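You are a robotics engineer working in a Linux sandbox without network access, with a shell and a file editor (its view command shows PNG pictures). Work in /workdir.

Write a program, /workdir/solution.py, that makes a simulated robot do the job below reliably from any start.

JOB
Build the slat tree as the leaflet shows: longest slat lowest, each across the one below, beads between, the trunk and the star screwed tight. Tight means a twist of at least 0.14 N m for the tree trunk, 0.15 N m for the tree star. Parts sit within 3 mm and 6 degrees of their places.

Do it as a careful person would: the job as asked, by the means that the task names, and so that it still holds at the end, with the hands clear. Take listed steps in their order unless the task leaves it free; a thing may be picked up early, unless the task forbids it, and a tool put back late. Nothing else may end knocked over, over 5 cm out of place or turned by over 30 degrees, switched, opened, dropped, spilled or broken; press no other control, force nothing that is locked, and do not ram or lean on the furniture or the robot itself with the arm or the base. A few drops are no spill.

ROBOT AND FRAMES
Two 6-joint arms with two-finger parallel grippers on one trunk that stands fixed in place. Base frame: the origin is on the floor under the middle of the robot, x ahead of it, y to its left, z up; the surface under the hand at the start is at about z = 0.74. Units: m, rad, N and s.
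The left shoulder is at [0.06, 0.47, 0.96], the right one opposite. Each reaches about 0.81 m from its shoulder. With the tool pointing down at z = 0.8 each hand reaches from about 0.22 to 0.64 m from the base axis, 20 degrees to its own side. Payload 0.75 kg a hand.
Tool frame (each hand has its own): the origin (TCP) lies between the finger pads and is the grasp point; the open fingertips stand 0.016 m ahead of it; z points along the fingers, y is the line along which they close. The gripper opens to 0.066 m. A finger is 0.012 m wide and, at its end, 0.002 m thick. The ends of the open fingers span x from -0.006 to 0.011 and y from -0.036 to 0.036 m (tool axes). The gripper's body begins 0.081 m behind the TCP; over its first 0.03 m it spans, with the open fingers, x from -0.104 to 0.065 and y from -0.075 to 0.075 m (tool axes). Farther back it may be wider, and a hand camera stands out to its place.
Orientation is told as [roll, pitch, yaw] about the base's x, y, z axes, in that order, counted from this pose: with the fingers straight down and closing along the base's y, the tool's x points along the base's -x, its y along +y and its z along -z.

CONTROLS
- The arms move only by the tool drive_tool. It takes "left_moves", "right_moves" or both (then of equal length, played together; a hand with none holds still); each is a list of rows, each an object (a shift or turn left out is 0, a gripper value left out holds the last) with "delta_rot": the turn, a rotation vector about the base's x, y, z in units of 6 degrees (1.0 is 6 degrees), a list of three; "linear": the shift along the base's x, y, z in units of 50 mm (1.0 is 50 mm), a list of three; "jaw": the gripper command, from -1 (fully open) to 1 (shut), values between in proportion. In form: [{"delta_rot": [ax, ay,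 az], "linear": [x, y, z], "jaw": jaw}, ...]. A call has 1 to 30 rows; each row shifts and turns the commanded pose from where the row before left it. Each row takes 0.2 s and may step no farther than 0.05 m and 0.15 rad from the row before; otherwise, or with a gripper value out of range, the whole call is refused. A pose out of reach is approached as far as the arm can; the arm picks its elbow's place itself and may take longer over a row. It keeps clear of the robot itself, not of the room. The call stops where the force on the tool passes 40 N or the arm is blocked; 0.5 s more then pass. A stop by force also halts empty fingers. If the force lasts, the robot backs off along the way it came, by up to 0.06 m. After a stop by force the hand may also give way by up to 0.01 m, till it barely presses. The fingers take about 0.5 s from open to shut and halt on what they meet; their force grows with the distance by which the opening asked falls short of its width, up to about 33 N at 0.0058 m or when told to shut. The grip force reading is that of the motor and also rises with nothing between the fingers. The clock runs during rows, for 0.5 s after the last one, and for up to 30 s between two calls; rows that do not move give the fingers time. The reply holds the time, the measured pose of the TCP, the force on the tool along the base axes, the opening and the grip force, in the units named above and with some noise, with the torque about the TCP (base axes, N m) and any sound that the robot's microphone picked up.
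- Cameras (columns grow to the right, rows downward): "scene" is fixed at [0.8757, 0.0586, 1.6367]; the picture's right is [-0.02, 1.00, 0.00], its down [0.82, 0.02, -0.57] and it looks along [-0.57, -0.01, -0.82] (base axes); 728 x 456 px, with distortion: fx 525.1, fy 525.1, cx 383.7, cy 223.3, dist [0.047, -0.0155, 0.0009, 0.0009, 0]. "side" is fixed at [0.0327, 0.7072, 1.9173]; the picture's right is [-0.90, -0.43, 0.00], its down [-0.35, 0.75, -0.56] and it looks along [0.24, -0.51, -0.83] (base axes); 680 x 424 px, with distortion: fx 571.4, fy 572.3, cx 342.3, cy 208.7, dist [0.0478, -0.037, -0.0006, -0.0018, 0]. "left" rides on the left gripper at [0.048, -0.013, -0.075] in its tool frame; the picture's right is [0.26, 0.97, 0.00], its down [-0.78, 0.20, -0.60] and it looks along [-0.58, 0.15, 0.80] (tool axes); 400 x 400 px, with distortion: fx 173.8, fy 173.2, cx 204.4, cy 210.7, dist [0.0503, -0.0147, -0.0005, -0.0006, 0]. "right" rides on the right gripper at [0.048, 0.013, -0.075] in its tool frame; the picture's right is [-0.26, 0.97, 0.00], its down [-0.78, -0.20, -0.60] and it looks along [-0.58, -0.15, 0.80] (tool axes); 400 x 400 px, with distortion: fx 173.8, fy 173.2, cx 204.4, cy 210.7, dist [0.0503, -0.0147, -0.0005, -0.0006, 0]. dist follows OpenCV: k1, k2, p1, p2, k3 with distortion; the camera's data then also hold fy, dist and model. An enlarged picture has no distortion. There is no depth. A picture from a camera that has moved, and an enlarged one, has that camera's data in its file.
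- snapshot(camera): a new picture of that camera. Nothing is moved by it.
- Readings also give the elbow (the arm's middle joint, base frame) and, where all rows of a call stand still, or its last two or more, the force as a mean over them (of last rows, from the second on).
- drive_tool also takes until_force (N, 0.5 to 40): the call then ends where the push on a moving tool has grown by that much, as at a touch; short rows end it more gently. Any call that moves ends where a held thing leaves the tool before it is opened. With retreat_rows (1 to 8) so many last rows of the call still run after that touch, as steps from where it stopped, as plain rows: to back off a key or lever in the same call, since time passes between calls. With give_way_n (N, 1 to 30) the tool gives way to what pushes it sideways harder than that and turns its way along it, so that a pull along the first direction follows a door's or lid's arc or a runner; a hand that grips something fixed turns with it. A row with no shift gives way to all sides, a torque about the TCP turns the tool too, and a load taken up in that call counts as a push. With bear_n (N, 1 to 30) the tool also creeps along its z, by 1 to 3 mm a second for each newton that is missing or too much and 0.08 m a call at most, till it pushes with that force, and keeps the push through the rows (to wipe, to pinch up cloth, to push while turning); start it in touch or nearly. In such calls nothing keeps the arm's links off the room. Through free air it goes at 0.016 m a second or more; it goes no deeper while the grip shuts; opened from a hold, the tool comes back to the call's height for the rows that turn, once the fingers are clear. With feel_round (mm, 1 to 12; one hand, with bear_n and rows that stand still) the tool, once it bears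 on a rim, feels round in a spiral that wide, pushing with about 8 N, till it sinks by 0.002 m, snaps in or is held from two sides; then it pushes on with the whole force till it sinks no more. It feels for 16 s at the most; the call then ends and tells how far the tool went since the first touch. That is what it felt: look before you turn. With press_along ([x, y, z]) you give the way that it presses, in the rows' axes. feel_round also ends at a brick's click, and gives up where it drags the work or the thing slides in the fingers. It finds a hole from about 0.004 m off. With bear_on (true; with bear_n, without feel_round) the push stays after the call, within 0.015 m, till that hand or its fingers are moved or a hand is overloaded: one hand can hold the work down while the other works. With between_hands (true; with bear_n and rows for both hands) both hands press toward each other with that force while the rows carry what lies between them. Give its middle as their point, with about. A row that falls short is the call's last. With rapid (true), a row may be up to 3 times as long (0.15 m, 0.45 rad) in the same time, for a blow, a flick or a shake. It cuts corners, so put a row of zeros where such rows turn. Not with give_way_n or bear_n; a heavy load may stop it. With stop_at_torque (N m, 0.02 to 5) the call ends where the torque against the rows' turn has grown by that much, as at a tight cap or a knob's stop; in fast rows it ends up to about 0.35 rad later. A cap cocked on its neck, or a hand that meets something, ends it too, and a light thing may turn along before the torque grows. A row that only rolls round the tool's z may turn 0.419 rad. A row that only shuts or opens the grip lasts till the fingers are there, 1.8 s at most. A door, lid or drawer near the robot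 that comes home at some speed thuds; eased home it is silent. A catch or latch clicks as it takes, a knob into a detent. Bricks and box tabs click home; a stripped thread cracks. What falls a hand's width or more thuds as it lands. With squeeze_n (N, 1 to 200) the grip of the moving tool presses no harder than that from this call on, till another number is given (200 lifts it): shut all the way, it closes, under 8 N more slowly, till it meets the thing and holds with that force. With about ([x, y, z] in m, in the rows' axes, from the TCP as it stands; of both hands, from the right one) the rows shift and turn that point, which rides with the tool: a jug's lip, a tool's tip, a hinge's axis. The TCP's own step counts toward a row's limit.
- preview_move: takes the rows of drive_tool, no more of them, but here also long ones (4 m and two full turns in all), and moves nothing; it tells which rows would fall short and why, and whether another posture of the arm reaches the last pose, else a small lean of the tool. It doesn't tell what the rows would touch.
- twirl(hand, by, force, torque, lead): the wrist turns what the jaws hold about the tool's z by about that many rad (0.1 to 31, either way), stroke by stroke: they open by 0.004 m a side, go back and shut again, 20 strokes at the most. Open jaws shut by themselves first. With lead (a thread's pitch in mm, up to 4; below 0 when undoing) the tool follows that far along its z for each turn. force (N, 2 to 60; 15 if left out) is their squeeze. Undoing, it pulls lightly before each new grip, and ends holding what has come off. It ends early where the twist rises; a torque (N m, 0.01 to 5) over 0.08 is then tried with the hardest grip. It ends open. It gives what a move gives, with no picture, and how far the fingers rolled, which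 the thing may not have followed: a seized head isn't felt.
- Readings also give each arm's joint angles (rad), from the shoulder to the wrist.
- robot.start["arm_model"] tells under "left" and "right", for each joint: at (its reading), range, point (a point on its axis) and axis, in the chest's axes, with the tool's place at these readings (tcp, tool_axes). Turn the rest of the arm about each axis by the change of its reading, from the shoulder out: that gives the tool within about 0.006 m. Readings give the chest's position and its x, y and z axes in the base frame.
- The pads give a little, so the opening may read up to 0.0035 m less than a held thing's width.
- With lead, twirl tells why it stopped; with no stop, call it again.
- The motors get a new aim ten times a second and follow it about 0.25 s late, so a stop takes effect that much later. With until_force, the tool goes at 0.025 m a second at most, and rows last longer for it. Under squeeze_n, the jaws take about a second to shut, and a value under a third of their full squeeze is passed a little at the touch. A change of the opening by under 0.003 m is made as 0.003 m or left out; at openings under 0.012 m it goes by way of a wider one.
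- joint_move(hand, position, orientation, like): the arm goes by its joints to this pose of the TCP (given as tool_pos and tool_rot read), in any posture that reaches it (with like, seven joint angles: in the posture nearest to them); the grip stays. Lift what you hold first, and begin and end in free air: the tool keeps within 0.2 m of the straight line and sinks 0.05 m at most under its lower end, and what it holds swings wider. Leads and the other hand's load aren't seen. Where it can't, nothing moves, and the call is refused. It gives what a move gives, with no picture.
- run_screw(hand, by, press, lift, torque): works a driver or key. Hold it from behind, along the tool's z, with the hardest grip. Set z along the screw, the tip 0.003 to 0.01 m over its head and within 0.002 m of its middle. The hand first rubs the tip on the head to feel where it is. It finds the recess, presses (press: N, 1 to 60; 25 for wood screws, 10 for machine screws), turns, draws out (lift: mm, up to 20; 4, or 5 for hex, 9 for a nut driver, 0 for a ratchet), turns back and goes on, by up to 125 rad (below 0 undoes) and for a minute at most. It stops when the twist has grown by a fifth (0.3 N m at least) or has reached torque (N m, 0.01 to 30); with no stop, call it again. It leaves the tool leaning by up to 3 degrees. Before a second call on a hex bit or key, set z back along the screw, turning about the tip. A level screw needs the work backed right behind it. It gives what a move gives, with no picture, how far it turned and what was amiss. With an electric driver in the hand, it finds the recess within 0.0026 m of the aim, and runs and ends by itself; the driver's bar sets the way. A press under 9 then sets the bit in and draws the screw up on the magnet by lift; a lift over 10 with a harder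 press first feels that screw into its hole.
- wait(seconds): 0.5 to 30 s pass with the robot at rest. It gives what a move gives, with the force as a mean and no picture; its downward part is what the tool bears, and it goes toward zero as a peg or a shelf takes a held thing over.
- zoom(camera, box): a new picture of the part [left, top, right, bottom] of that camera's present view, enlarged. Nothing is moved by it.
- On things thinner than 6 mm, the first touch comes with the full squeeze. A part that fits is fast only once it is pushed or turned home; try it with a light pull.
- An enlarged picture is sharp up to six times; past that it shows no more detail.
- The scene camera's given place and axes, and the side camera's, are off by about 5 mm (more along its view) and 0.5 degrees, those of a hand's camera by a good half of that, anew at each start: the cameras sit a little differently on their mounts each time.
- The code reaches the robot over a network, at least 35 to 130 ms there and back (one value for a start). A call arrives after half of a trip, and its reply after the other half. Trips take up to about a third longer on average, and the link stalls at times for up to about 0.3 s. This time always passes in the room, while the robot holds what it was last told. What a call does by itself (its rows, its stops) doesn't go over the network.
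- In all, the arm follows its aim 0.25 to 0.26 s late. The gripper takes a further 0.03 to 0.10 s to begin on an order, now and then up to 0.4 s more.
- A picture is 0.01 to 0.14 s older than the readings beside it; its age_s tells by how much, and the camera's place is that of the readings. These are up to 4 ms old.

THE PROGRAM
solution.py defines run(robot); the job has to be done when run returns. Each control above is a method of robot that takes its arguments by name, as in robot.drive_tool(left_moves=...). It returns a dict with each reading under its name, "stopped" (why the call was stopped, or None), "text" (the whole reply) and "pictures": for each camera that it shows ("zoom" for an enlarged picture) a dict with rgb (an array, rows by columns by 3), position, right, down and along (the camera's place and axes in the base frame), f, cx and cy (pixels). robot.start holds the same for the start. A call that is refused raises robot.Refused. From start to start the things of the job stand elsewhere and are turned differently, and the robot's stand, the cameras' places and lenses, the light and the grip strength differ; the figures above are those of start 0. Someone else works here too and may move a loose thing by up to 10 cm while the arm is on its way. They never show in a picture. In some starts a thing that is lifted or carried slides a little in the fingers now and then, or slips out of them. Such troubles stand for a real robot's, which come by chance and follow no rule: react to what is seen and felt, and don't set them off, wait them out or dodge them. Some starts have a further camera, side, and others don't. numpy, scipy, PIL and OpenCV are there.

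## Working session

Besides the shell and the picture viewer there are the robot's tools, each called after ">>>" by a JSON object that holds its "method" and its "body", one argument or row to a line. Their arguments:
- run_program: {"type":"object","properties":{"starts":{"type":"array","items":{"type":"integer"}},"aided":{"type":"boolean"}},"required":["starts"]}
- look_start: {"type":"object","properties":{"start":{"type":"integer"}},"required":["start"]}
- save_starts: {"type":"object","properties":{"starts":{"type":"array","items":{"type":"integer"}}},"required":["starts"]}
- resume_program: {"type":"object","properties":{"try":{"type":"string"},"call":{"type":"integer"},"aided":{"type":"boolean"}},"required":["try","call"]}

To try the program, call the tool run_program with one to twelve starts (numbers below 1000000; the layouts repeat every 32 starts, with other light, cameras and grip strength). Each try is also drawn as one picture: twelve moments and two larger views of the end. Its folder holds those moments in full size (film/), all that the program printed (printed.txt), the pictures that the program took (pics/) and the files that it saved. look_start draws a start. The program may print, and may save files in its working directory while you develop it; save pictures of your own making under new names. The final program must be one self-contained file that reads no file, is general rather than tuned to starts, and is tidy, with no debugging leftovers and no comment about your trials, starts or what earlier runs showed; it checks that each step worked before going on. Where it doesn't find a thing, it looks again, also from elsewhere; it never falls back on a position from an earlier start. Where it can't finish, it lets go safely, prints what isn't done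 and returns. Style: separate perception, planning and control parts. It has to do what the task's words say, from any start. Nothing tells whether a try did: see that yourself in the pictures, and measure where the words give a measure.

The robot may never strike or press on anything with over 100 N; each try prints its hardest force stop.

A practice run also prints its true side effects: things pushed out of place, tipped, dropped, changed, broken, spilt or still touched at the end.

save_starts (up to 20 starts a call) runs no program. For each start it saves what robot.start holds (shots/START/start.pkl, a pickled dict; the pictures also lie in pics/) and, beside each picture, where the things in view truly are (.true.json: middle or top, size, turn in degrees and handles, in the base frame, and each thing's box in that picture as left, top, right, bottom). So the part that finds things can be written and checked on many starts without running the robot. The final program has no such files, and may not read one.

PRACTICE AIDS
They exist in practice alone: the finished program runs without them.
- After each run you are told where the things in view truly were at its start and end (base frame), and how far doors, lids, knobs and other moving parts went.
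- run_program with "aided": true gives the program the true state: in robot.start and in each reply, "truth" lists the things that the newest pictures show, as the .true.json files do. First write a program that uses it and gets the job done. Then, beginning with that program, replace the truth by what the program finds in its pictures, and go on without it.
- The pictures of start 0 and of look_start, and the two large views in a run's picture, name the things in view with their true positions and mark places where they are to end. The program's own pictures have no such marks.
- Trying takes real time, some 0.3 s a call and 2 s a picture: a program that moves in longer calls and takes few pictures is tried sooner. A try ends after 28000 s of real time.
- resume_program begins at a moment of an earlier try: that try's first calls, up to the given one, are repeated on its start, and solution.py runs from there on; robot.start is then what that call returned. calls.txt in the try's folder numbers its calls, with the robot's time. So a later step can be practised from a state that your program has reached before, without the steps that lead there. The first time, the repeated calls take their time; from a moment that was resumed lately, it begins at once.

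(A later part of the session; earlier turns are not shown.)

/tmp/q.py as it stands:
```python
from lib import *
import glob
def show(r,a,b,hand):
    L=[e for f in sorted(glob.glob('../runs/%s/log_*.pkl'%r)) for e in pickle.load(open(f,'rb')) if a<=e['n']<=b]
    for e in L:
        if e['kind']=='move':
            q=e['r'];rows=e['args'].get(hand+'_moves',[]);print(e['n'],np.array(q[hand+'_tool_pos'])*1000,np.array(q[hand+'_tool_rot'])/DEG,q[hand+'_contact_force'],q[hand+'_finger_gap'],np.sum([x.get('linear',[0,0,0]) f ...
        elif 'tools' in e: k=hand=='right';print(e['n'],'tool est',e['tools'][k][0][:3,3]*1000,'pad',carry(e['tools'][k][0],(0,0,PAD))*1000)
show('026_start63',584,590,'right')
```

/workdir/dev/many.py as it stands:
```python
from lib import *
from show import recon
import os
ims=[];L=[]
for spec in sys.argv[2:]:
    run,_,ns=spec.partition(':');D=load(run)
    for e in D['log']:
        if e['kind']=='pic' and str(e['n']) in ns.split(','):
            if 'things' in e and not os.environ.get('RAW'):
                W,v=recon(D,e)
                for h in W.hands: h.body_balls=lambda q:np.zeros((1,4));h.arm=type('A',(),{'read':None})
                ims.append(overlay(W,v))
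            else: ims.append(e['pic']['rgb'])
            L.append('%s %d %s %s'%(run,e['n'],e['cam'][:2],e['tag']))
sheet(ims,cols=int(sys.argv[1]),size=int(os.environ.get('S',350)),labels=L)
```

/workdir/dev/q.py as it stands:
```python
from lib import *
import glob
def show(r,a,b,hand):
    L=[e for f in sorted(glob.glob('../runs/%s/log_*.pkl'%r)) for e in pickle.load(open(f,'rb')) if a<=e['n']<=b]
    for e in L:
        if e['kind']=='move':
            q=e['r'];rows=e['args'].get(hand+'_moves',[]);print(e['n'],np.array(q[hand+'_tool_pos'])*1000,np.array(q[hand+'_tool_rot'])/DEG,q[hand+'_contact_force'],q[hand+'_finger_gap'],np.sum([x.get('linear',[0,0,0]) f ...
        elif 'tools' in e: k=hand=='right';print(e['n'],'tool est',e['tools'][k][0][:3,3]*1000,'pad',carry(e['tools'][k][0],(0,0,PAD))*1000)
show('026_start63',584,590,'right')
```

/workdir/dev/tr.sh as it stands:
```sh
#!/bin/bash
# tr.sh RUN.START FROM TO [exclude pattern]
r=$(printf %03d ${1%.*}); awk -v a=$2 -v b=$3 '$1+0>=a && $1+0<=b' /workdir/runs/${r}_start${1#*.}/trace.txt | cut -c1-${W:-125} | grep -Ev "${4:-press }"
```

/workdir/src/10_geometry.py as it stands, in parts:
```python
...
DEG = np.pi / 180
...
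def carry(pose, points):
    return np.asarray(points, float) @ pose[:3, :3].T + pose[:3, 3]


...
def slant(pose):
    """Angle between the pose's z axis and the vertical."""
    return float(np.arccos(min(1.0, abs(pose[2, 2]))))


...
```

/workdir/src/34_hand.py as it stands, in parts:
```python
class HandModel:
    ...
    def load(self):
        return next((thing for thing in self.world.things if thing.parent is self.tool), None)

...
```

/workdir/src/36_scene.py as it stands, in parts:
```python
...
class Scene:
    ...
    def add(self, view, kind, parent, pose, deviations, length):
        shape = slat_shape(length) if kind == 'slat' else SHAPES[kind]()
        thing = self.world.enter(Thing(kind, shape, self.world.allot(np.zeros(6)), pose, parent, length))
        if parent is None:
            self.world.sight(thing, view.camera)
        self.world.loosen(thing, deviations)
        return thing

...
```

```bash
cd /workdir; W=150 dev/tr.sh 27.66 400 500 "NOTHING" | head -90; cd dev; sed -i '$d' q.py; cat > r1.py <<'E'
from q import *
show('027_start66',418,432,'left')
E
python r1.py
```

```text
 401   668    holds (True, 0.0238)
 403   670    . le 0.2mm 0.1deg ho9 ba9 sl8 sl9 sl9 sl9 be9 tr9 be8 0.2s
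 404   670    . lez 0.0mm 0.0deg sl9! sl9? 0.1s
 404   670      again le sl8!(37)
 404   670      REFIT slat90 0.6mm 1.5deg
 404   670      again le sl8!(44)
 404   670      again le sl8!(43)
 404   670    = ('gap 22.9', 'in hand', '[-0.2  0.1 -1.5]', '[-2.8 -1.7  0.2]')
 404   670   put_aside left
 404   670    set_down left
 407   677     . le 0.5mm 0.1deg sl9 sl9 sl9 sl9? 0.3s
 411   684     press left [-0.  -0.  -4.5] lag [-0.7  0.6 -3.7] z 740.7
 415   688     . le 0.3mm 0.1deg sl9 sl9 sl9 sl9? 0.3s
 416   692   draw G(left slat140 lean-43 off0 c0.00)
 419   698    . le 0.3mm 0.1deg sl9 sl8 0.2s
 421   700    . le 0.3mm 0.1deg sl9? sl8 0.1s
 425   707    press left [-0. -0. -9.] lag [ 0.6  0.5 -5.6] z 764.2
 426   709    press left [-0.  -0.  -3.4] lag [ 0.9  1.  -8.7] z 763.9
 427   711    press left [15.  0.  0.] lag [14.   1.9 -8.3] z 763.6
 428   714    press left [15.  0.  0.] lag [19.1  5.9 -8.4] z 763.6
 429   716    press left [15.  0.  0.] lag [ 6.8 -1.1  1.8] z 753.4
 430   718    press left [ -0.    0.  -10.8] lag [ 6.4 -0.7 -8.5] z 752.9
 431   720    press left [15.  0.  0.] lag [20.3 -0.4 -8.4] z 752.8
 432   722    !! stopped in row 6 (left hand): the force on the tool passed its limit at 40 N (the readings are from after the stop); the commanded po
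 432   722    SETBACK the left hand was stopped: stopped in row 6 (left hand): the force on the tool passed its limit at 40 N (the readings are from a
 432   722  recover 1
 433   724   look_again
 435   732    locate_tree
 437   732     . scz 0.1mm 0.0deg ho9 ba8 sl9 SL4 sl9 sl9 SL0 be9 be9 be9 be9 st9 tr9 1.1s
 437   732     . siz 0.3mm 0.0deg ho9 ba8 sl9 sl9 SL2 sl9 sl9 be9 be9 be9 be9 st8 tr8 be6 0.7s
 437   732    inspect_top
 442   732    . sc 0.1mm 0.0deg ho9 ba9 sl8 sl9 sl7 sl9 sl9 SL1 be9 be9 be9 be9 st9 tr9 0.7s
 442   732    . si 0.1mm 0.0deg ho9 ba9 sl9 sl9 sl7 sl9 sl9 be9 be8 be9 be9 st9 tr7 be6 sl9? 0.7s
 443   732    . scz 0.1mm 0.0deg ho9 ba9 sl9 SL4 sl9 be9 be9 be9 be9 st9 tr9 0.9s
 444   732    . scz 0.1mm 0.0deg ho9 ba9 sl9 sl9 SL4 sl9 sl9 SL0 be9 tr9 sl9 0.9s
 445   732    . scz 0.0mm 0.0deg ho9 ba9 sl9 SL5 sl9 be9 be9 st9 tr9 0.8s
 446   732    . scz 0.0mm 0.0deg sl9 SL0 sl9 sl9 0.3s
 446   732    = holder(3,4) base(3,4) slat165(3,3) slat115(3,3) slat190(3,4) slat90(3,4) bead(3,4) bead(3,4) bead(3,4) bead(3,4) star(3,3) trunk(3,3) 
 446   732  add_layer
 447   748   draw G(left slat140 lean-43 off0 c0.00)
 450   754    . le 0.2mm 0.1deg sl9 sl8 0.1s
 452   756    . le 0.6mm 0.1deg sl9 sl8 0.2s
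 456   764    press left [-0.  0. -9.] lag [ 0.7 -0.4 -6. ] z 764.3
 457   766    press left [15.  0.  0.] lag [12.4  1.4 -5.9] z 764.2
 458   767    press left [-0.   0.  -3.1] lag [12.2  1.6 -8.8] z 764.0
 459   770    press left [15.  0.  0.] lag [ 4.4 -3.   1.5] z 753.8
 460   772    press left [ -0.    0.  -10.5] lag [ 3.9 -2.3 -8.5] z 753.3
 461   774    press left [15.  0.  0.] lag [17.8 -1.7 -8.3] z 753.0
 462   777    press left [15.  0.  0.] lag [28.6  1.4 -8.2] z 752.9
 463   779    press left [15.  0.  0.] lag [32.4  7.9 -8. ] z 752.8
 465   784   SETBACK the slat was out of reach
 465   784  recover 2
 465   784   look_again
 467   792    locate_tree
 469   792     . scz 0.0mm 0.0deg ho9 ba9 sl9 sl9 sl9 be9 be9 be9 be9 st9 tr9 SL0 SL0 0.7s
 469   792     . siz 0.2mm 0.0deg ho9 ba8 sl9 sl9 sl9 sl9 be9 be9 be9 be9 st9 tr8 be7 SL0 SL0 0.7s
 469   792    inspect_top
 474   792    . sc 0.0mm 0.0deg ho9 ba9 sl9 sl9 sl9 sl9 be9 be9 be9 be9 st9 tr9 SL0 SL0 0.7s
 474   792    . si 0.1mm 0.0deg ho9 ba9 sl9 sl9 sl9 sl9 be9 be8 be9 be9 st9 tr7 be6 sl9 sl9? 0.6s
 475   792    . scz 0.1mm 0.0deg ho9 ba9 sl9 sl9 be9 be9 be9 be9 st9 tr9 sl9 0.6s
 476   792    . scz 0.0mm 0.0deg ho9 ba9 sl9 sl9 sl9 sl9 be9 tr9 sl9 sl9 0.6s
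 477   792    . scz 0.0mm 0.0deg ho9 ba9 sl9 sl9 be9 be9 st9 tr9 sl9 0.5s
 478   792    . scz 0.0mm 0.0deg sl9 sl9 sl9 0.1s
 478   792    = holder(3,4) base(3,4) slat165(3,3) slat115(3,3) slat190(3,4) slat90(3,4) bead(3,4) bead(3,4) bead(3,4) bead(3,4) star(3,3) trunk(3,3) 
 478   792  add_layer
 479   806   draw G(left slat140 lean-43 off0 c0.00)
 482   811    . le 0.5mm 0.1deg sl9 sl8 0.2s
 484   814    . le 0.3mm 0.1deg sl9 sl8 0.1s
 488   821    press left [-0.  0. -9.] lag [ 0.7 -0.2 -5.5] z 764.2
 489   823    press left [-0.   0.  -3.5] lag [ 0.6 -0.2 -8.8] z 764.0
 490   825    press left [15.  0.  0.] lag [12.7  2.1 -8.3] z 763.5
 491   828    press left [15.  0.  0.] lag [ 4.1 -2.9  1.6] z 753.6
 492   830    press left [ -0.    0.  -10.6] lag [ 3.7 -2.5 -8.5] z 753.1
 493   832    press left [15.  0.  0.] lag [17.8 -1.8 -8.4] z 753.0
 494   834    press left [15.  0.  0.] lag [29.1  0.6 -8.2] z 752.8
 495   836    !! stopped in row 3 (left hand): the force on the tool passed its limit at 40 N (the readings are from after the stop); the commanded po
 495   836    SETBACK the left hand was stopped: stopped in row 3 (left hand): the force on the tool passed its limit at 40 N (the readings are from a
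 495   836  recover 3
 496   838   look_again
 498   846    locate_tree
 500   846     . scz 0.0mm 0.0deg ho9 ba8 sl9 sl9 sl9 be9 be9 be9 be9 st9 tr9 sl9 SL1 0.8s
 500   846     . siz 0.2mm 0.0deg ho9 ba8 sl9 sl9 sl9 sl9 be9 be9 be9 be9 st7 tr8 be7 sl9 0.3s
 500   846    inspect_top
418 [235.4 151.2 811.1] [-1.09 42.91  2.69] [-3.5, 5.6, 2.3] 0.0299 [-101.7   -62.89    1.14]
419 tool est [234.54 156.59 809.97] pad [227.71 156.56 802.66]
420 [215.3 152.3 787.6] [ 0.   42.8   4.07] [0.9, 0.1, 3.5] 0.0299 [-22.56   3.79 -26.44]
421 tool est [214.44 157.55 786.63] pad [207.62 157.54 779.33]
422 [207.9 152.1 777.8] [ 0.   42.8   4.18] [1.9, -0.4, 3.1] 0.0299 [-7.51 -0.81 -9.44]
423 [203.1 151.4 772. ] [ 0.11 42.8   4.18] [1.2, -0.1, 2.6] 0.0299 [-4.77 -0.48 -5.7 ]
424 [200.1 151.4 768.5] [ 0.   42.8   4.07] [1.4, -0.6, 2.2] 0.0299 [-3.11  0.26 -3.93]
425 [199.6 150.9 765.1] [-0.52 43.2   3.9 ] [0.8, 4.1, 15.3] 0.0296 [ 0.  0. -9.]
426 [199.4 150.4 764.8] [-0.63 43.49  4.18] [-1.6, 5.6, 24.7] 0.0293 [ 0.    0.   -3.39]
427 [201.1 149.4 764.4] [-0.17 44.81  2.98] [-10.4, 7.4, 23.2] 0.0296 [16.12  1.01  0.  ]
428 [211.  145.3 764.5] [-0.52 44.81  2.23] [-10.8, 3.2, 21.7] 0.0302 [15.  0.  0.]
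429 [238.4 152.4 754.3] [ 0.29 43.09  3.78] [-6.2, 4.7, 3.9] 0.0299 [15.  0.  0.]
430 [238.9 152.  753.8] [-0.63 43.89  2.81] [-5.3, 8.7, 24.9] 0.029 [  0.     0.   -10.84]
431 [239.8 151.6 753.6] [-0.4  45.49  1.26] [-16.4, 14.2, 28.4] 0.0284 [15.  0.  0.]
432 [242.3 149.5 753.7] [-0.57 45.89 -0.57] [3.7, -3.0, 0.7] 0.0299 [15.  0.  0.]
```

```bash
cd /workdir/dev; cat > r1.py <<'E'
from q import *
L=[e for f in sorted(glob.glob('../runs/027_start66/log_*.pkl')) for e in pickle.load(open(f,'rb'))]
last=None
for e in L:
    if e['kind']=='pic' and e['n']>380 and e.get('truth'):
        for t in e['truth']:
            if t['name']=='tree slat' and abs(max(t['size'])-0.14)<0.003:
                s=(np.round(t['centre'],3).tolist(),t['yaw'],t.get('tilt'))
                est=[np.round(p[:3,3]*1000,1) for k,l,p in e.get('things',[]) if k=='slat' and abs(l-0.14)<0.002]
                if s!=last: print(e['n'],e['cam'],s,est)
                last=s
E
python r1.py; python many.py 3 27.66:419,421,437; grep -n "DECK\|FINGER_BALLS\|PALM_BALLS" -A3 ../src/20_shapes.py | head -50
```

```text
381 left ([0.19, 0.157, 0.745], -92.0, 0) [array([189.6, 156.6, 739.9])]
436 scene ([0.198, 0.156, 0.745], -90.0, 0) [array([189.1, 156.7, 739.9])]
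468 scene ([0.199, 0.156, 0.745], -89.0, 0) [array([271.6, 155.6, 740. ])]
499 scene ([0.202, 0.156, 0.745], -88.0, 0) [array([198.1, 155.6, 740. ])]
542 scene ([0.208, 0.155, 0.745], -86.0, 0) [array([275.7, 156. , 740. ])]
572 scene ([0.212, 0.155, 0.745], -86.0, 0) [array([207.1, 154.8, 740. ])]
143:DECK = box((-300, -700, 778), (181, 700, 841))    # the robot's own platform, in the base frame
144-
145-# Balls (x, y, z, radius) in tool axes: the finger rail, the wrist, the bracket and the camera.
146:PALM_BALLS = MM * np.array(
147-    [(x, y, -96, 17) for x in (-15, 15) for y in (-60, -36, -12, 12, 36, 60)]
148-    + [(0, 0, z, 32) for z in (-125, -150, -175, -200)]
149-    + [(-45, 0, -125, 20), (-80, -10, -110, 25), (-80, 10, -110, 25), (53, -13, -80, 13), (53, 13, -80, 13)], float)
--
152:FINGER_BALLS = MM * np.array([(side * x, y, z, radius) for x, y, z, radius in (
153-    (4, 1, 13, 3), (5, 2, 5, 4), (7, 4, -7, 5), (9, 7, -21, 7), (11, 11, -37, 9), (17, 17, -55, 13), (17, 17, -72, 13))
154-    for side in (-1, 1)], float)
155-
```

View /workdir/dev/a.png

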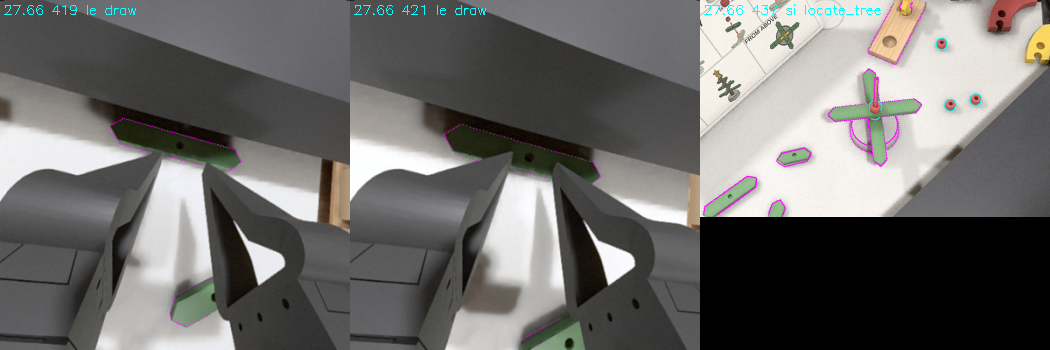

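```bash
cd /workdir; cat runs/027_start71/printed.txt | cut -c1-150; grep -n "SETBACK\|!!" runs/027_start71/trace.txt | cut -c1-150 | head; cat runs/027_start52/printed.txt | cut -c1-150;  grep -n "SETBACK\|!!" runs/027_start52/trace.txt | cut -c1-150| head; sed -n 1,60p src/20_shapes.py
```

```text
To thread bead 2: the bead slipped out of the right hand
To thread bead 5: the bead was out of reach
To thread bead 5: the bead was out of reach
To thread bead 5: the bead was out of reach
To thread bead 5: the bead was out of reach
To thread bead 5: the bead was out of reach
To thread bead 5: the bead was out of reach
To thread bead 5: the bead was out of reach
Not done: thread bead 5; thread slat 6; set slat 6 across; check the slats; put the star on; screw the star tight; check the tree
calls 697 sim 999 real 1193 cpu 88
251: 336   564    !! stopped in row 3 (right hand): the held thing left the tool; the commanded pose is now the measured one []
252: 336   564    SETBACK the bead slipped out of the right hand
512: 627   979   SETBACK the bead was out of reach
527: 641   992   SETBACK the bead was out of reach
542: 653   999   SETBACK the bead was out of reach
557: 664   999   SETBACK the bead was out of reach
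572: 675   999   SETBACK the bead was out of reach
587: 686   999   SETBACK the bead was out of reach
602: 697   999   SETBACK the bead was out of reach
To set the base within reach: the right hand was stopped: stopped in row 5 (right hand): the force on the tool passed its limit at 40 N (the readings 
To set the base within reach: there is no place to lay the base down
The tree is built.
calls 1013 sim 1658 real 2685 cpu 112
55: 103   174    !! stopped in row 5 (right hand): the force on the tool passed its limit at 40 N (the readings are from after the stop); the commande
56: 103   174    SETBACK the right hand was stopped: stopped in row 5 (right hand): the force on the tool passed its limit at 40 N (the readings are f
69: 114   187    SETBACK there is no place to lay the base down
829: 995  1628   !! stopped in row 20 (right hand): the torque grew by the amount asked; the commanded pose is now the measured one []

# ======================================================================================
# Shapes. A part's origin is the middle of its underside, with z along its hole.
# ======================================================================================

TABLE_Z = 0.74
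BASE_RADIUS, BASE_HEIGHT, STUD_TOP = 47 * MM, 24.3 * MM, 36.4 * MM
COLLAR_RADIUS, COLLAR_HEIGHT, ROD_RADIUS, TRUNK_HEIGHT = 13 * MM, 34 * MM, 3 * MM, 186 * MM
SLAT_LENGTHS = [190 * MM, 165 * MM, 140 * MM, 115 * MM, 90 * MM, 65 * MM]
SLAT_WIDTH, SLAT_HEIGHT, HOLE_RADIUS = 23.6 * MM, 10.8 * MM, 3.5 * MM
BEAD_RADIUS, BEAD_HEIGHT = 10.3 * MM, 14.8 * MM
STAR_HEIGHT, STAR_RADIUS, STAR_THICKNESS = 67 * MM, 28 * MM, 11.3 * MM
TRUNK_SEAT, STAR_SEAT = 5 * MM, 8 * MM      # floors of the holder's two pockets
POCKET_OFFSET = 40 * MM
FINGERTIP = 16 * MM                         # ahead of the TCP
PAD = 10 * MM                               # the middle of the pinch, ahead of the TCP
FULL_GAP = 66 * MM


class Solid:
    """A convex piece of a thing. Its outline is looked for in pictures unless paint is None."""

    def __init__(self, points, paint, coarse=None, waist=(0, -np.inf, np.inf)):
        """The waist is an axis and two bounds on it, beyond which lie the ends of a long thing."""
        self.points, self.paint, self.waist = np.asarray(points, float), paint, waist
        self.coarse = self.points if coarse is None else coarse
        self.planes = np.unique(ConvexHull(self.coarse).equations.round(6), axis=0)
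        self.middle = (self.coarse.min(0) + self.coarse.max(0)) / 2
        self.radius = np.linalg.norm(self.coarse - self.middle, axis=1).max()
        self.girth = np.ptp(self.coarse, axis=0).min()

    def stretches(self, points, eye, pixel):
        """Masks that split outline points, each with whether it is a landmark."""
        axis, low, high = self.waist
        below, above = points[:, axis] < low, points[:, axis] > high
        return [(~below & ~above, False), (below, True), (above, True)]


class Plank(Solid):
    """A lacquered board. A side that is seen at a glancing angle mirrors the table and hardly shows its paint."""

    def blur(self, points, eye):
        """How far within the outline the paint may seem to end."""
        sides = self.planes[np.abs(self.planes[:, 2]) < 0.01]
        rays = (eye - points) / np.linalg.norm(eye - points, axis=1)[:, None]
        glances = rays @ sides[:, :3].T
        pale = (points @ sides[:, :3].T + sides[:, 3] > -0.9 * MM) & (glances > 0) & (glances < 0.3)
        return self.girth * (pale * glances / np.hypot(glances, rays[:, 2:] + 1e-9)).max(1)


class Rim:
    """A circular edge within a thing's outline, seen only from the side that it faces."""

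    def __init__(self, radius, z, paint, facing=1):
        self.points, self.paint, self.facing = rings([(radius, z)], 48), paint, facing
        self.middle, self.radius, self.girth = np.array([0, 0, z]), radius, 2 * radius

    def faces(self, eye, pixel):
        return self.facing * (eye - self.middle)[2] > 0.4 * norm(eye - self.middle) and self.radius > 5 * pixel
```

```bash
cd /workdir; W=170 dev/tr.sh 27.71 305 375 "NOTHING" | head -75; cd dev; cat > r1.py <<'E'
from q import *
L=[e for f in sorted(glob.glob('../runs/027_start71/log_*.pkl')) for e in pickle.load(open(f,'rb'))]
seen=set()
for e in L:
    if e['kind']=='pic' and e.get('truth'):
        for t in e['truth']:
            if t['name']=='barrel bead':
                s=(tuple(np.round(t['centre'],2).tolist()),t.get('tilt')>30)
                if s not in seen and t['centre'][2]<0.76: print(e['n'],e['cam'],t['centre'],t['tilt'])
                seen.add(s)
show('027_start71',320,337,'right')
E
python r1.py
```

```text
 306   512    . riz 0.1mm 0.0deg SL5 tr7 0.2s
 308   515    line_up (True, '[-0.  -0.1 -3.7]')
 309   517    press left [-0.  -0.1 -3.4] lag [ 0.2 -0.2 -1.2] z 952.7
 310   518    press left [ 0.2 -0.2 -3.1] lag [ 0.3 -0.3 -0.2] z 948.6
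 311   519    press left [ 0.1 -0.2 -3.2] lag [ 0.   0.3 -0.4] z 945.6
 312   521    press left [-0.   0.  -3.5] lag [ 0.   0.  -0.6] z 942.4
 314   521    . lez 0.1mm 0.0deg sl9 be9 0.1s
 314   521    . riz 0.2mm 0.0deg sl9 sl9 sl9 sl9 tr9 0.2s
 314   521    enter (True, '[-0.3 -1.4 -9.1]')
 315   524    press left [  0.3   1.4 -20. ] lag [ 0.5 -0.1 -1.7] z 923.1
 316   527    press left [  0.4  -0.1 -20. ] lag [ 0.9 -0.1 -2.5] z 904.0
 317   530    press left [  0.3   0.  -20. ] lag [ 1.5  0.2 -1.1] z 882.5
 318   532    press left [  0.7   0.3 -20. ] lag [ 1.4  0.5 -1.5] z 862.9
 319   535    press left [ -0.1   0.2 -20. ] lag [ 1.7  0.8 -2.1] z 843.6
 320   538    press left [  0.2   0.3 -17.9] lag [ 1.6  1.2 -2.4] z 825.8
 324   544   . riz 0.2mm 0.0deg ba9 sl9 sl9 sl9 sl9 sl9? sl9 tr9 0.5s
 325   544   . le 0.7mm 0.1deg ho9 sl9 be9 be9 tr9 be9 0.1s
 325   544  add_layer
 326   549   pick G(right bead lean0 off0 c0.00)
 329   554    . ri 0.7mm 0.1deg ho9 ba8 sl9 be9 be9 be9 0.2s
 331   556    . ri 0.2mm 0.0deg ho9 ba8 be9 be9 be9 0.2s
 335   562    holds (True, 0.0195)
 336   564    !! stopped in row 3 (right hand): the held thing left the tool; the commanded pose is now the measured one []
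 336   564    SETBACK the bead slipped out of the right hand
 336   564  recover 1
 336   564   look_again
 338   572    locate_tree
 340   572     . scz 0.3mm 0.0deg ho9 ba9 sl9 sl9 BE0 be9 st9 tr9 be9 0.5s
 340   572     . siz 1.3mm 0.0deg ho9 ba9 sl9 sl9 sl9 sl9 sl9 sl9 BE0 be9 st9 tr8 be9 0.6s
 340   572    inspect_top
 345   572    . sc 0.4mm 0.0deg ho9 ba9 sl9 sl9 sl8 sl9 sl9 sl9 BE0 be9 st9 tr8 be9 0.6s
 345   572    . si 0.2mm 0.0deg ho9 ba9 sl9? sl9 sl9 sl9 sl9 sl9 BE0 be9 st9 tr8 be9 be9 be9 0.6s
 346   572    . scz 0.3mm 0.0deg ho9 ba9 sl9 sl9 be9 st9 tr9 be9 be9 0.3s
 347   572    . scz 0.4mm 0.0deg ho9 ba9 sl9 sl9 sl9 sl9 sl9 sl9 be9 tr9 be9 0.3s
 348   572    . scz 0.1mm 0.0deg ho9 ba9 sl9 sl9 sl9 sl9 be9 st9 tr9 be9 be9 be9 0.3s
 349   572    . scz 0.1mm 0.0deg ho9 sl9 sl9 sl9 sl9 be9 be9 0.2s
 349   572    = holder(3,4) base(3,4) slat65(3,3) slat165(3,3) slat190(3,3) slat90(3,3) slat115(3,4) slat140(3,3) bead(3,4) star(3,4) trunk(3,3) bead(3,4) bead(3,4) bead(
 349   572  add_layer
 350   580   pick G(right bead lean0 off0 c0.00)
 353   585    . ri 0.4mm 0.1deg ba9 sl9? sl9 sl9? be9 be9 be9 0.2s
 355   587    . ri 0.1mm 0.1deg ba9 sl9? sl9 be9 be9 be9 0.2s
 359   594    holds (True, 0.0184)
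 361   596    . ri 0.2mm 0.1deg sl9 sl9? be7 be9 0.2s
 362   596    . riz 0.0mm 0.0deg be9 0.1s
 362   596    = ('gap 18.4', 'in hand', '[-4.4 -0.1 -0.8]', '[ 0.2 -0.7  0. ]')
 362   596   thread right trunk 0.005
 364   601    . ri 0.6mm 0.1deg ho9 ba8 sl9? sl9 sl9 sl9? SL1 be9 st9 tr6 be9 0.6s
 365   601    . riz 0.4mm 0.1deg ba9 sl9 sl9 sl9? SL1 tr7 be9 0.4s
 372   608    . lez 0.0mm 0.1deg tr8 be9 0.1s
 372   608    . scz 0.2mm 0.0deg sl9 tr9 be9 0.1s
 372   608    . siz 0.3mm 0.0deg sl9 sl9 tr9 0.1s
 372   608    . riz 0.2mm 0.1deg ba9 sl9 sl9 tr9 be9 0.1s
3 scene [0.477, -0.071, 0.747] 0
3 scene [0.613, -0.008, 0.747] 0
3 scene [0.456, -0.148, 0.747] 0
3 scene [0.47, -0.217, 0.747] 0
3 scene [0.33, -0.204, 0.747] 0
339 scene [0.651, 0.011, 0.747] 0
339 scene [0.594, -0.011, 0.747] 0
320 [ 308.7 -289.   961.9] [ -3.5  -10.43  83.59] [1.0, 0.1, -1.0] 0.0386 0.0
321 [ 308.7 -289.   961.9] [ -3.5  -10.43  83.59] [0.3, 0.2, -0.5] 0.0386 0.0
322 [ 308.8 -288.6  962.1] [ -3.5  -10.43  83.59] [1.4, 0.4, -0.1] 0.0386 0.0
323 [ 308.8 -288.6  962.1] [ -3.5  -10.43  83.59] [1.2, 0.7, 0.3] 0.0386 0.0
324 tool est [ 310.48 -287.76  966.41] pad [ 310.92 -285.53  956.68]
325 tool est [ 310.53 -288.04  966.35] pad [ 310.98 -285.81  956.61]
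326 [ 308.8 -288.6  962.2] [ -3.5  -10.43  83.59] [0.6, 0.2, 0.0] 0.0386 0.0
327 [ 308.8 -288.6  962.2] [ -3.5  -10.43  83.59] [0.8, 1.0, -0.2] 0.0386 [0 0 0]
328 [ 458.4 -143.   798. ] [-3.5   0.57 45.38] [-8.5, -7.7, 1.0] 0.0386 [ 150.92  148.91 -160.16]
329 tool est [ 462.04 -148.43  799.62] pad [ 461.86 -148.53  789.62]
330 [ 456.1 -143.5  776.4] [-3.72 -0.69 45.09] [0.9, 1.2, 2.4] 0.0386 [ -5.21  -3.03 -26.37]
331 tool est [ 460.06 -149.32  777.75] pad [ 460.08 -149.33  767.75]
332 [ 455.6 -143.7  766.6] [-3.67 -0.69 45.21] [1.9, 2.1, 2.7] 0.0386 [-0.  -0.  -9.8]
333 [ 454.7 -144.3  758.7] [-3.61 -0.4  45.21] [-0.3, -0.1, 2.6] 0.0386 [ 0.41  0.36 -5.97]
334 [ 454.6 -144.5  756.4] [-3.55 -0.29 45.21] [-5.9, -5.7, 5.4] 0.0384 [ 1.29  1.12 -2.07]
335 [ 453.3 -142.5  756.1] [-3.61 -0.4  45.38] [-2.1, -1.2, 5.5] 0.0195 [0 0 0]
336 [ 455.9 -141.   781. ] [-3.72 -0.11 45.49] [-3.4, -2.6, -0.6] 0.0 [ 6.01  4.33 62.2 ]
337 [ 456.1 -140.9  781.1] [-3.84 -0.11 45.49] [-2.9, -2.2, 0.2] 0.0 0.0
```

```bash
cd /workdir; W=170 dev/tr.sh 27.52 50 125 "NOTHING" | head -75; cd dev; cat > r1.py <<'E'
from q import *
show('027_start52',85,104,'right')
E
python r1.py
```

```text
  53    96     . ri 0.5mm 0.0deg ba8 sl9? be9 be9 be9 be9 sl6? sl8? sl7 0.4s
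  54   101   pick G(right bead lean0 off0 c0.00)
  57   105    . ri 0.7mm 0.1deg ho9 ba9 sl9 be9 be9 TR5 0.3s
  59   107    . ri 0.5mm 0.1deg ho9 ba9 sl9 be9 be9 0.3s
  63   114    holds (True, 0.0185)
  65   116    . ri 0.2mm 0.1deg ho9 ba7 be9 be9 TR5 0.3s
  66   116    . riz 0.0mm 0.0deg ba9 be9 0.1s
  66   116    = ('gap 18.5', 'in hand', '[-4.5 -0.1  0.1]', '[ 0.  -0.5 -0. ]')
  66   116   put_aside right
  66   116    set_down right
  69   122     . ri 0.5mm 0.1deg ho9 BE0 be9 be9 tr8 0.3s
  73   129     press right [-0.  -0.  -4.3] lag [-0.3 -0.2 -4.1] z 741.1
  77   134     . ri 0.4mm 0.1deg ho9 BE0 be9 be9 tr8 0.3s
  78   138   pick G(right base lean15 off0 c0.13)
  81   143    . ri 0.6mm 0.1deg ho9 ba9 sl9 0.1s
  82   143    . riz 0.0mm 0.0deg BA5 0.1s
  82   143      again ri BA5(27)
  84   145    . ri 0.2mm 0.1deg ho9 ba9 sl9 0.1s
  90   154    holds (True, 0.0069)
  92   156    . ri 0.2mm 0.0deg ho9 ba8 sl9 0.1s
  93   156    . riz 0.0mm 0.0deg  0.1s
  93   156    = ('gap 6.9', 'in hand', '[ 1.6 -0.1  1.3]', '[ 0.  -1.4 -0. ]')
  93   156   set_down right
  95   159    . ri 0.4mm 0.1deg ba8 sl8 0.1s
 103   174    !! stopped in row 5 (right hand): the force on the tool passed its limit at 40 N (the readings are from after the stop); the commanded pose is now the measu
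 103   174    SETBACK the right hand was stopped: stopped in row 5 (right hand): the force on the tool passed its limit at 40 N (the readings are from after the stop); th
 103   174  recover 1
 104   176   put_aside right
 106   183   look_again
 110   187    . sc 1.7mm 0.1deg ho9 ba6 be9 BE0 be9 be9 be9 st8 tr9 0.3s
 110   187    . si 5.0mm 0.7deg ho9 ba8 sl9? be9 BE0 be9 be9 be9 st9 tr9 0.6s
 111   187    . scz 0.8mm 0.0deg ho9 BA5 be9 be9 be9 be9 st9 tr9 0.4s
 112   187    . scz 0.5mm 0.0deg ho9 BA5 tr9 0.3s
 113   187    . scz 0.2mm 0.0deg ho9 BA4 be9 be9 be9 st9 tr9 be9 0.4s
 114   187    . scz 0.1mm 0.0deg BA5 tr9 0.2s
 114   187    = holder(3,4) base(1,4) slat140(3,3) slat90(3,3) slat165(3,3) bead(3,4) bead(3,3) bead(3,4) bead(3,3) star(3,3) trunk(3,4) slat65(3,2) slat115(3,2) slat190(
 114   187  place_base
 114   187   put_aside right
 114   187    SETBACK there is no place to lay the base down
 114   187  recover 2
 114   187   put_aside right
 114   187    set_down right
 117   197     . ri 0.2mm 0.1deg ho8 BA4 tr9 sl9 0.2s
 117   197       again ri BA5(22)
 117   197       again ri ba7(67)
 117   197       REFIT base 6.6mm 12.9deg
 123   210     press right [-0.  -0.  -5.7] lag [-0.6 -1.4 -5.4] z 742.5
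85 [476.9 -35.7 790.3] [  3.72 -14.44  40.39] [-1.6, -1.4, 3.1] 0.0304 [ 0.87  0.88 -8.67]
86 [476.7 -35.9 785. ] [  3.72 -14.09  40.39] [-10.2, -9.6, 4.9] 0.0304 [ 1.25  1.27 -4.22]
87 [479.3 -33.3 784.9] [  3.72 -14.5   40.39] [-10.5, -10.3, 6.5] 0.0304 [ 1.51  1.53 -2.87]
88 [480.1 -32.5 785. ] [  3.78 -14.78  40.28] [1.2, 0.9, 8.7] 0.0304 [-1.13 -1.14 -2.8 ]
89 [480.2 -32.7 784.9] [  3.78 -15.3   40.28] [1.1, 2.4, 11.2] 0.0304 [-1.14 -2.79 -2.92]
90 [480.5 -32.9 785. ] [  3.78 -15.3   40.28] [1.1, 1.8, 8.8] 0.0069 [0 0 0]
91 [472.2 -40.6 797.7] [  3.67 -11.97  40.51] [4.1, 4.6, -9.5] 0.0069 [ 0.59  1.87 50.48]
92 tool est [476.28 -44.05 799.95] pad [477.76 -42.59 790.17]
93 tool est [476.28 -44.05 799.95] pad [477.76 -42.59 790.17]
94 [336.4 -37.5 822. ] [  3.61 -13.87  55.69] [7.8, 10.4, -7.6] 0.0069 [-141.08    1.54   12.53]
95 tool est [339.45 -39.91 824.17] pad [340.56 -37.83 814.45]
96 [338.8 -36.9 807.7] [  2.52 -13.92  55.92] [-5.6, -8.5, -0.8] 0.0069 [  3.39   2.2  -27.93]
97 [341.4 -32.9 799.7] [  2.46 -15.47  55.81] [1.6, 0.2, 5.3] 0.007 [ -2.43  -1.07 -16.64]
98 [340.4 -35.1 793.5] [  2.58 -16.39  55.52] [5.3, 8.1, 8.7] 0.007 [-5.29 -6.41 -8.6 ]
99 [338.5 -38.4 793.7] [  2.69 -17.02  55.23] [8.3, 10.1, 6.7] 0.007 [-4.2  -5.12 -2.34]
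100 [338.5 -38.8 793.6] [  2.64 -17.93  55.12] [5.5, 5.3, 15.4] 0.007 [-2.28 -2.42 -8.54]
101 [338.3 -38.8 793.3] [  2.69 -18.79  55.  ] [3.7, 2.5, 24.5] 0.007 [-2.49 -2.78 -8.49]
102 [338.5 -38.7 793.2] [  2.69 -19.71  54.89] [2.2, -0.5, 33.9] 0.007 [-2.37 -3.55 -8.22]
103 [339.7 -37.2 793.6] [  2.86 -20.51  55.  ] [1.1, 2.8, 2.0] 0.007 [  0.     0.   -13.18]
104 [335.7 -40.4 813. ] [  2.92 -13.12  55.69] [0.8, 0.9, -7.2] 0.007 [-0.15  1.04 33.2 ]
```

```bash
cd /workdir/dev; cat > r1.py <<'E'
from q import *
L=[e for f in sorted(glob.glob('../runs/027_start52/log_*.pkl')) for e in pickle.load(open(f,'rb'))]
for e in L:
    if e['kind']=='pic' and e.get('truth') and 80<e['n']<130:
        for t in e['truth']:
            if t['name']=='cast stone base':
                est=[(np.round(carry(p,(0,0,0.012))*1000,1),round(slant(p)/DEG,1)) for k,l,p in e.get('things',[]) if k=='base']
                print(e['n'],e['cam'],t['centre'],t['tilt'],est)
E
python r1.py; cd ..; grep -h -A14 "pick G(.* bead" runs/02[67]*/trace.txt | grep "in hand\|slipped" | sed 's/.*= (//' | sed "s/'//g" | sort | awk '{print}' | cut -c1-60 | column -c 200 | head -60
```

```text
81 right [0.478, -0.031, 0.758] 0 [(array([483.9, -35.7, 752. ]), 0.0)]
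82 right [0.478, -0.031, 0.758] 0 [(array([483.9, -35.7, 752. ]), 0.0)]
84 right [0.478, -0.031, 0.758] 0 [(array([483.8, -35.9, 752. ]), 0.0)]
92 right [0.471, -0.039, 0.771] 1 [(array([475.9, -44.5, 766.7]), 1.6)]
93 right [0.471, -0.039, 0.771] 1 [(array([475.9, -44.5, 766.7]), 1.6)]
95 right [0.335, -0.036, 0.795] 1 [(array([339.4, -39.6, 790.9]), 0.8)]
109 scene [0.488, -0.053, 0.789] 17 [(array([494.2, -57.2, 785.8]), 1.1)]
110 side [0.488, -0.053, 0.789] 17 [(array([493.9, -57. , 786. ]), 1.6)]
111 scene [0.488, -0.053, 0.79] 17 [(array([493.8, -56.8, 786. ]), 1.6)]
112 scene [0.488, -0.053, 0.79] 17 [(array([493.8, -56.9, 786. ]), 1.6)]
113 scene [0.488, -0.052, 0.79] 17 [(array([493.7, -56.8, 786. ]), 1.6)]
114 scene [0.488, -0.052, 0.79] 17 [(array([493.7, -56.8, 786. ]), 1.6)]
117 right [0.484, -0.056, 0.78] 16 [(array([487.5, -62.6, 776.3]), 14.1)]
127 right [0.49, -0.051, 0.758] 0 [(array([495.7, -56.2, 752. ]), 0.0)]bash: column: command not found
```

```bash
cd /workdir/dev; cat > r1.py <<'E'
from q import *
import sys
L=[e for f in sorted(glob.glob('../runs/%s/log_*.pkl'%sys.argv[1])) for e in pickle.load(open(f,'rb'))]
seen=set()
for e in L:
    if e['kind']=='pic' and e.get('truth'):
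        for t in e['truth']:
            if t['name']=='barrel bead':
                s=(tuple(np.round(t['centre'],2).tolist()),t.get('tilt')>30)
                if s not in seen and t['centre'][2]<0.76: print(e['n'],e['cam'],t['centre'],t['tilt'])
                seen.add(s)
E
python r1.py 027_start52; cd ..; grep -h -A14 "pick G(.* bead" runs/02[67]*/trace.txt | grep "in hand" | sed 's/.*= (//' | sed "s/'//g; s/gap //; s/, in hand,//; s/\], .*//; s/\[//" | awk '{printf "%s:%s ", $1,$2}' | tr ' ' '\n' | sort | tr '\n' ' '; grep -h "slipped" runs/02[3-7]*/printed.txt | sort | uniq -c
```

```text
3 scene [0.28, -0.087, 0.747] 0
3 scene [0.426, -0.169, 0.747] 0
3 scene [0.382, -0.095, 0.747] 0
3 scene [0.298, -0.161, 0.747] 0
3 scene [0.316, -0.311, 0.747] 0
53 right [0.271, -0.193, 0.747] 0
57 right [0.304, -0.066, 0.747] 0
77 right [0.391, -0.194, 0.747] 0
160 right [0.311, -0.211, 0.747] 0
17.9:-5.7 18.3:-4. 18.3:0.5 18.4:-0. 18.4:-0.4 18.4:-1.2 18.4:-1.9 18.4:-2.4 18.4:-3. 18.4:-3.2 18.4:-4.4 18.4:0.4 18.4:0.7 18.4:0.8 18.4:0.9 18.4:1. 18.4:1.2 18.4:1.2 18.4:1.3 18.5:-0.3 18.5:-0.4 18.5:-0.7 18.5:-1.1 18.5:-1.2 18.5:-1.3 18.5:-1.3 18.5:-1.4 18.5:-1.6 18.5:-1.7 18.5:-1.9 18.5:-2. 18.5:-2.6 18.5:-2.6 18.5:-3.2 18.5:-3.6 18.5:-4.5 18.5:0.1 18.5:0.3 18.5:0.6 18.5:0.7 18.5:0.7 18.5:0.8 18.5:1.1 18.5:1.3 18.5:1.3 18.5:1.3 18.5:1.7 18.5:1.9 18.5:2. 18.5:2.2 18.6:-0.1 18.6:-0.2 18.6:-1.6 18.6:-2.2 18.6:-2.2 18.6:-2.5 18.6:-2.8 18.6:-3.1 18.6:-3.4 18.6:-4. 18.6:-4.1 18.6:0.1 18.6:0.3 18.6:0.3 18.6:1. 18.6:2.4 18.7:-0.2 18.7:-1.8 18.7:-2.4 18.7:-2.8 18.7:-2.9 18.7:-3.3 18.7:0.9 18.7:1.7 18.7:1.8 18.7:1.9 19.2:-0.1 19.2:-2.1 19.2:1.2 19.3:1.9 19.4:-0.3 19.4:-1.1 19.4:-1.2 19.4:0. 19.4:0.1 19.4:0.2 19.4:0.2 19.4:0.3 19.4:0.6 19.4:0.7 19.4:0.8 19.4:1. 19.4:1.9 19.4:2. 19.5:-0. 19.5:0.2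 19.5:0.5 19.5:1.1 19.5:1.3 19.5:1.6 19.5:2.1 19.6:0.1 19.6:0.4 19.6:0.5 19.6:0.6 19.6:1. 19.6:1.8 19.7:-0.2 19.7:-0.5 19.7:-0.5 19.7:-1. 19.7:0.3 19.7:0.4 19.7:1.2 19.7:2.7 19.8:-0.3 19.8:-0.3 19.8:-0.5 19.8:-0.5 19.8:-0.9 19.8:-1.1 19.8:-1.3 19.8:-1.8 19.8:-2.1 19.8:-2.4 19.8:0.1 19.8:0.5 19.8:0.6 19.8:0.6 19.8:0.7 19.8:0.8 19.8:0.8 19.8:0.8 19.8:0.9 19.8:1.1 19.8:1.2 19.8:1.5 19.8:1.5 19.8:3.1 19.9:-0.6 19.9:0.5 19.9:0.8 20.0:-0.1 20.0:-1. 20.0:0. 20.0:3.1 20.1:0.3       1 To set the base within reach: the base slipped out of the right hand
      1 To thread bead 2: the bead slipped out of the right hand
      2 To thread slat 2: the slat slipped out of the left hand
      1 To thread slat 3: the slat slipped out of the left hand
      1 To thread slat 3: the slat slipped out of the right hand
```

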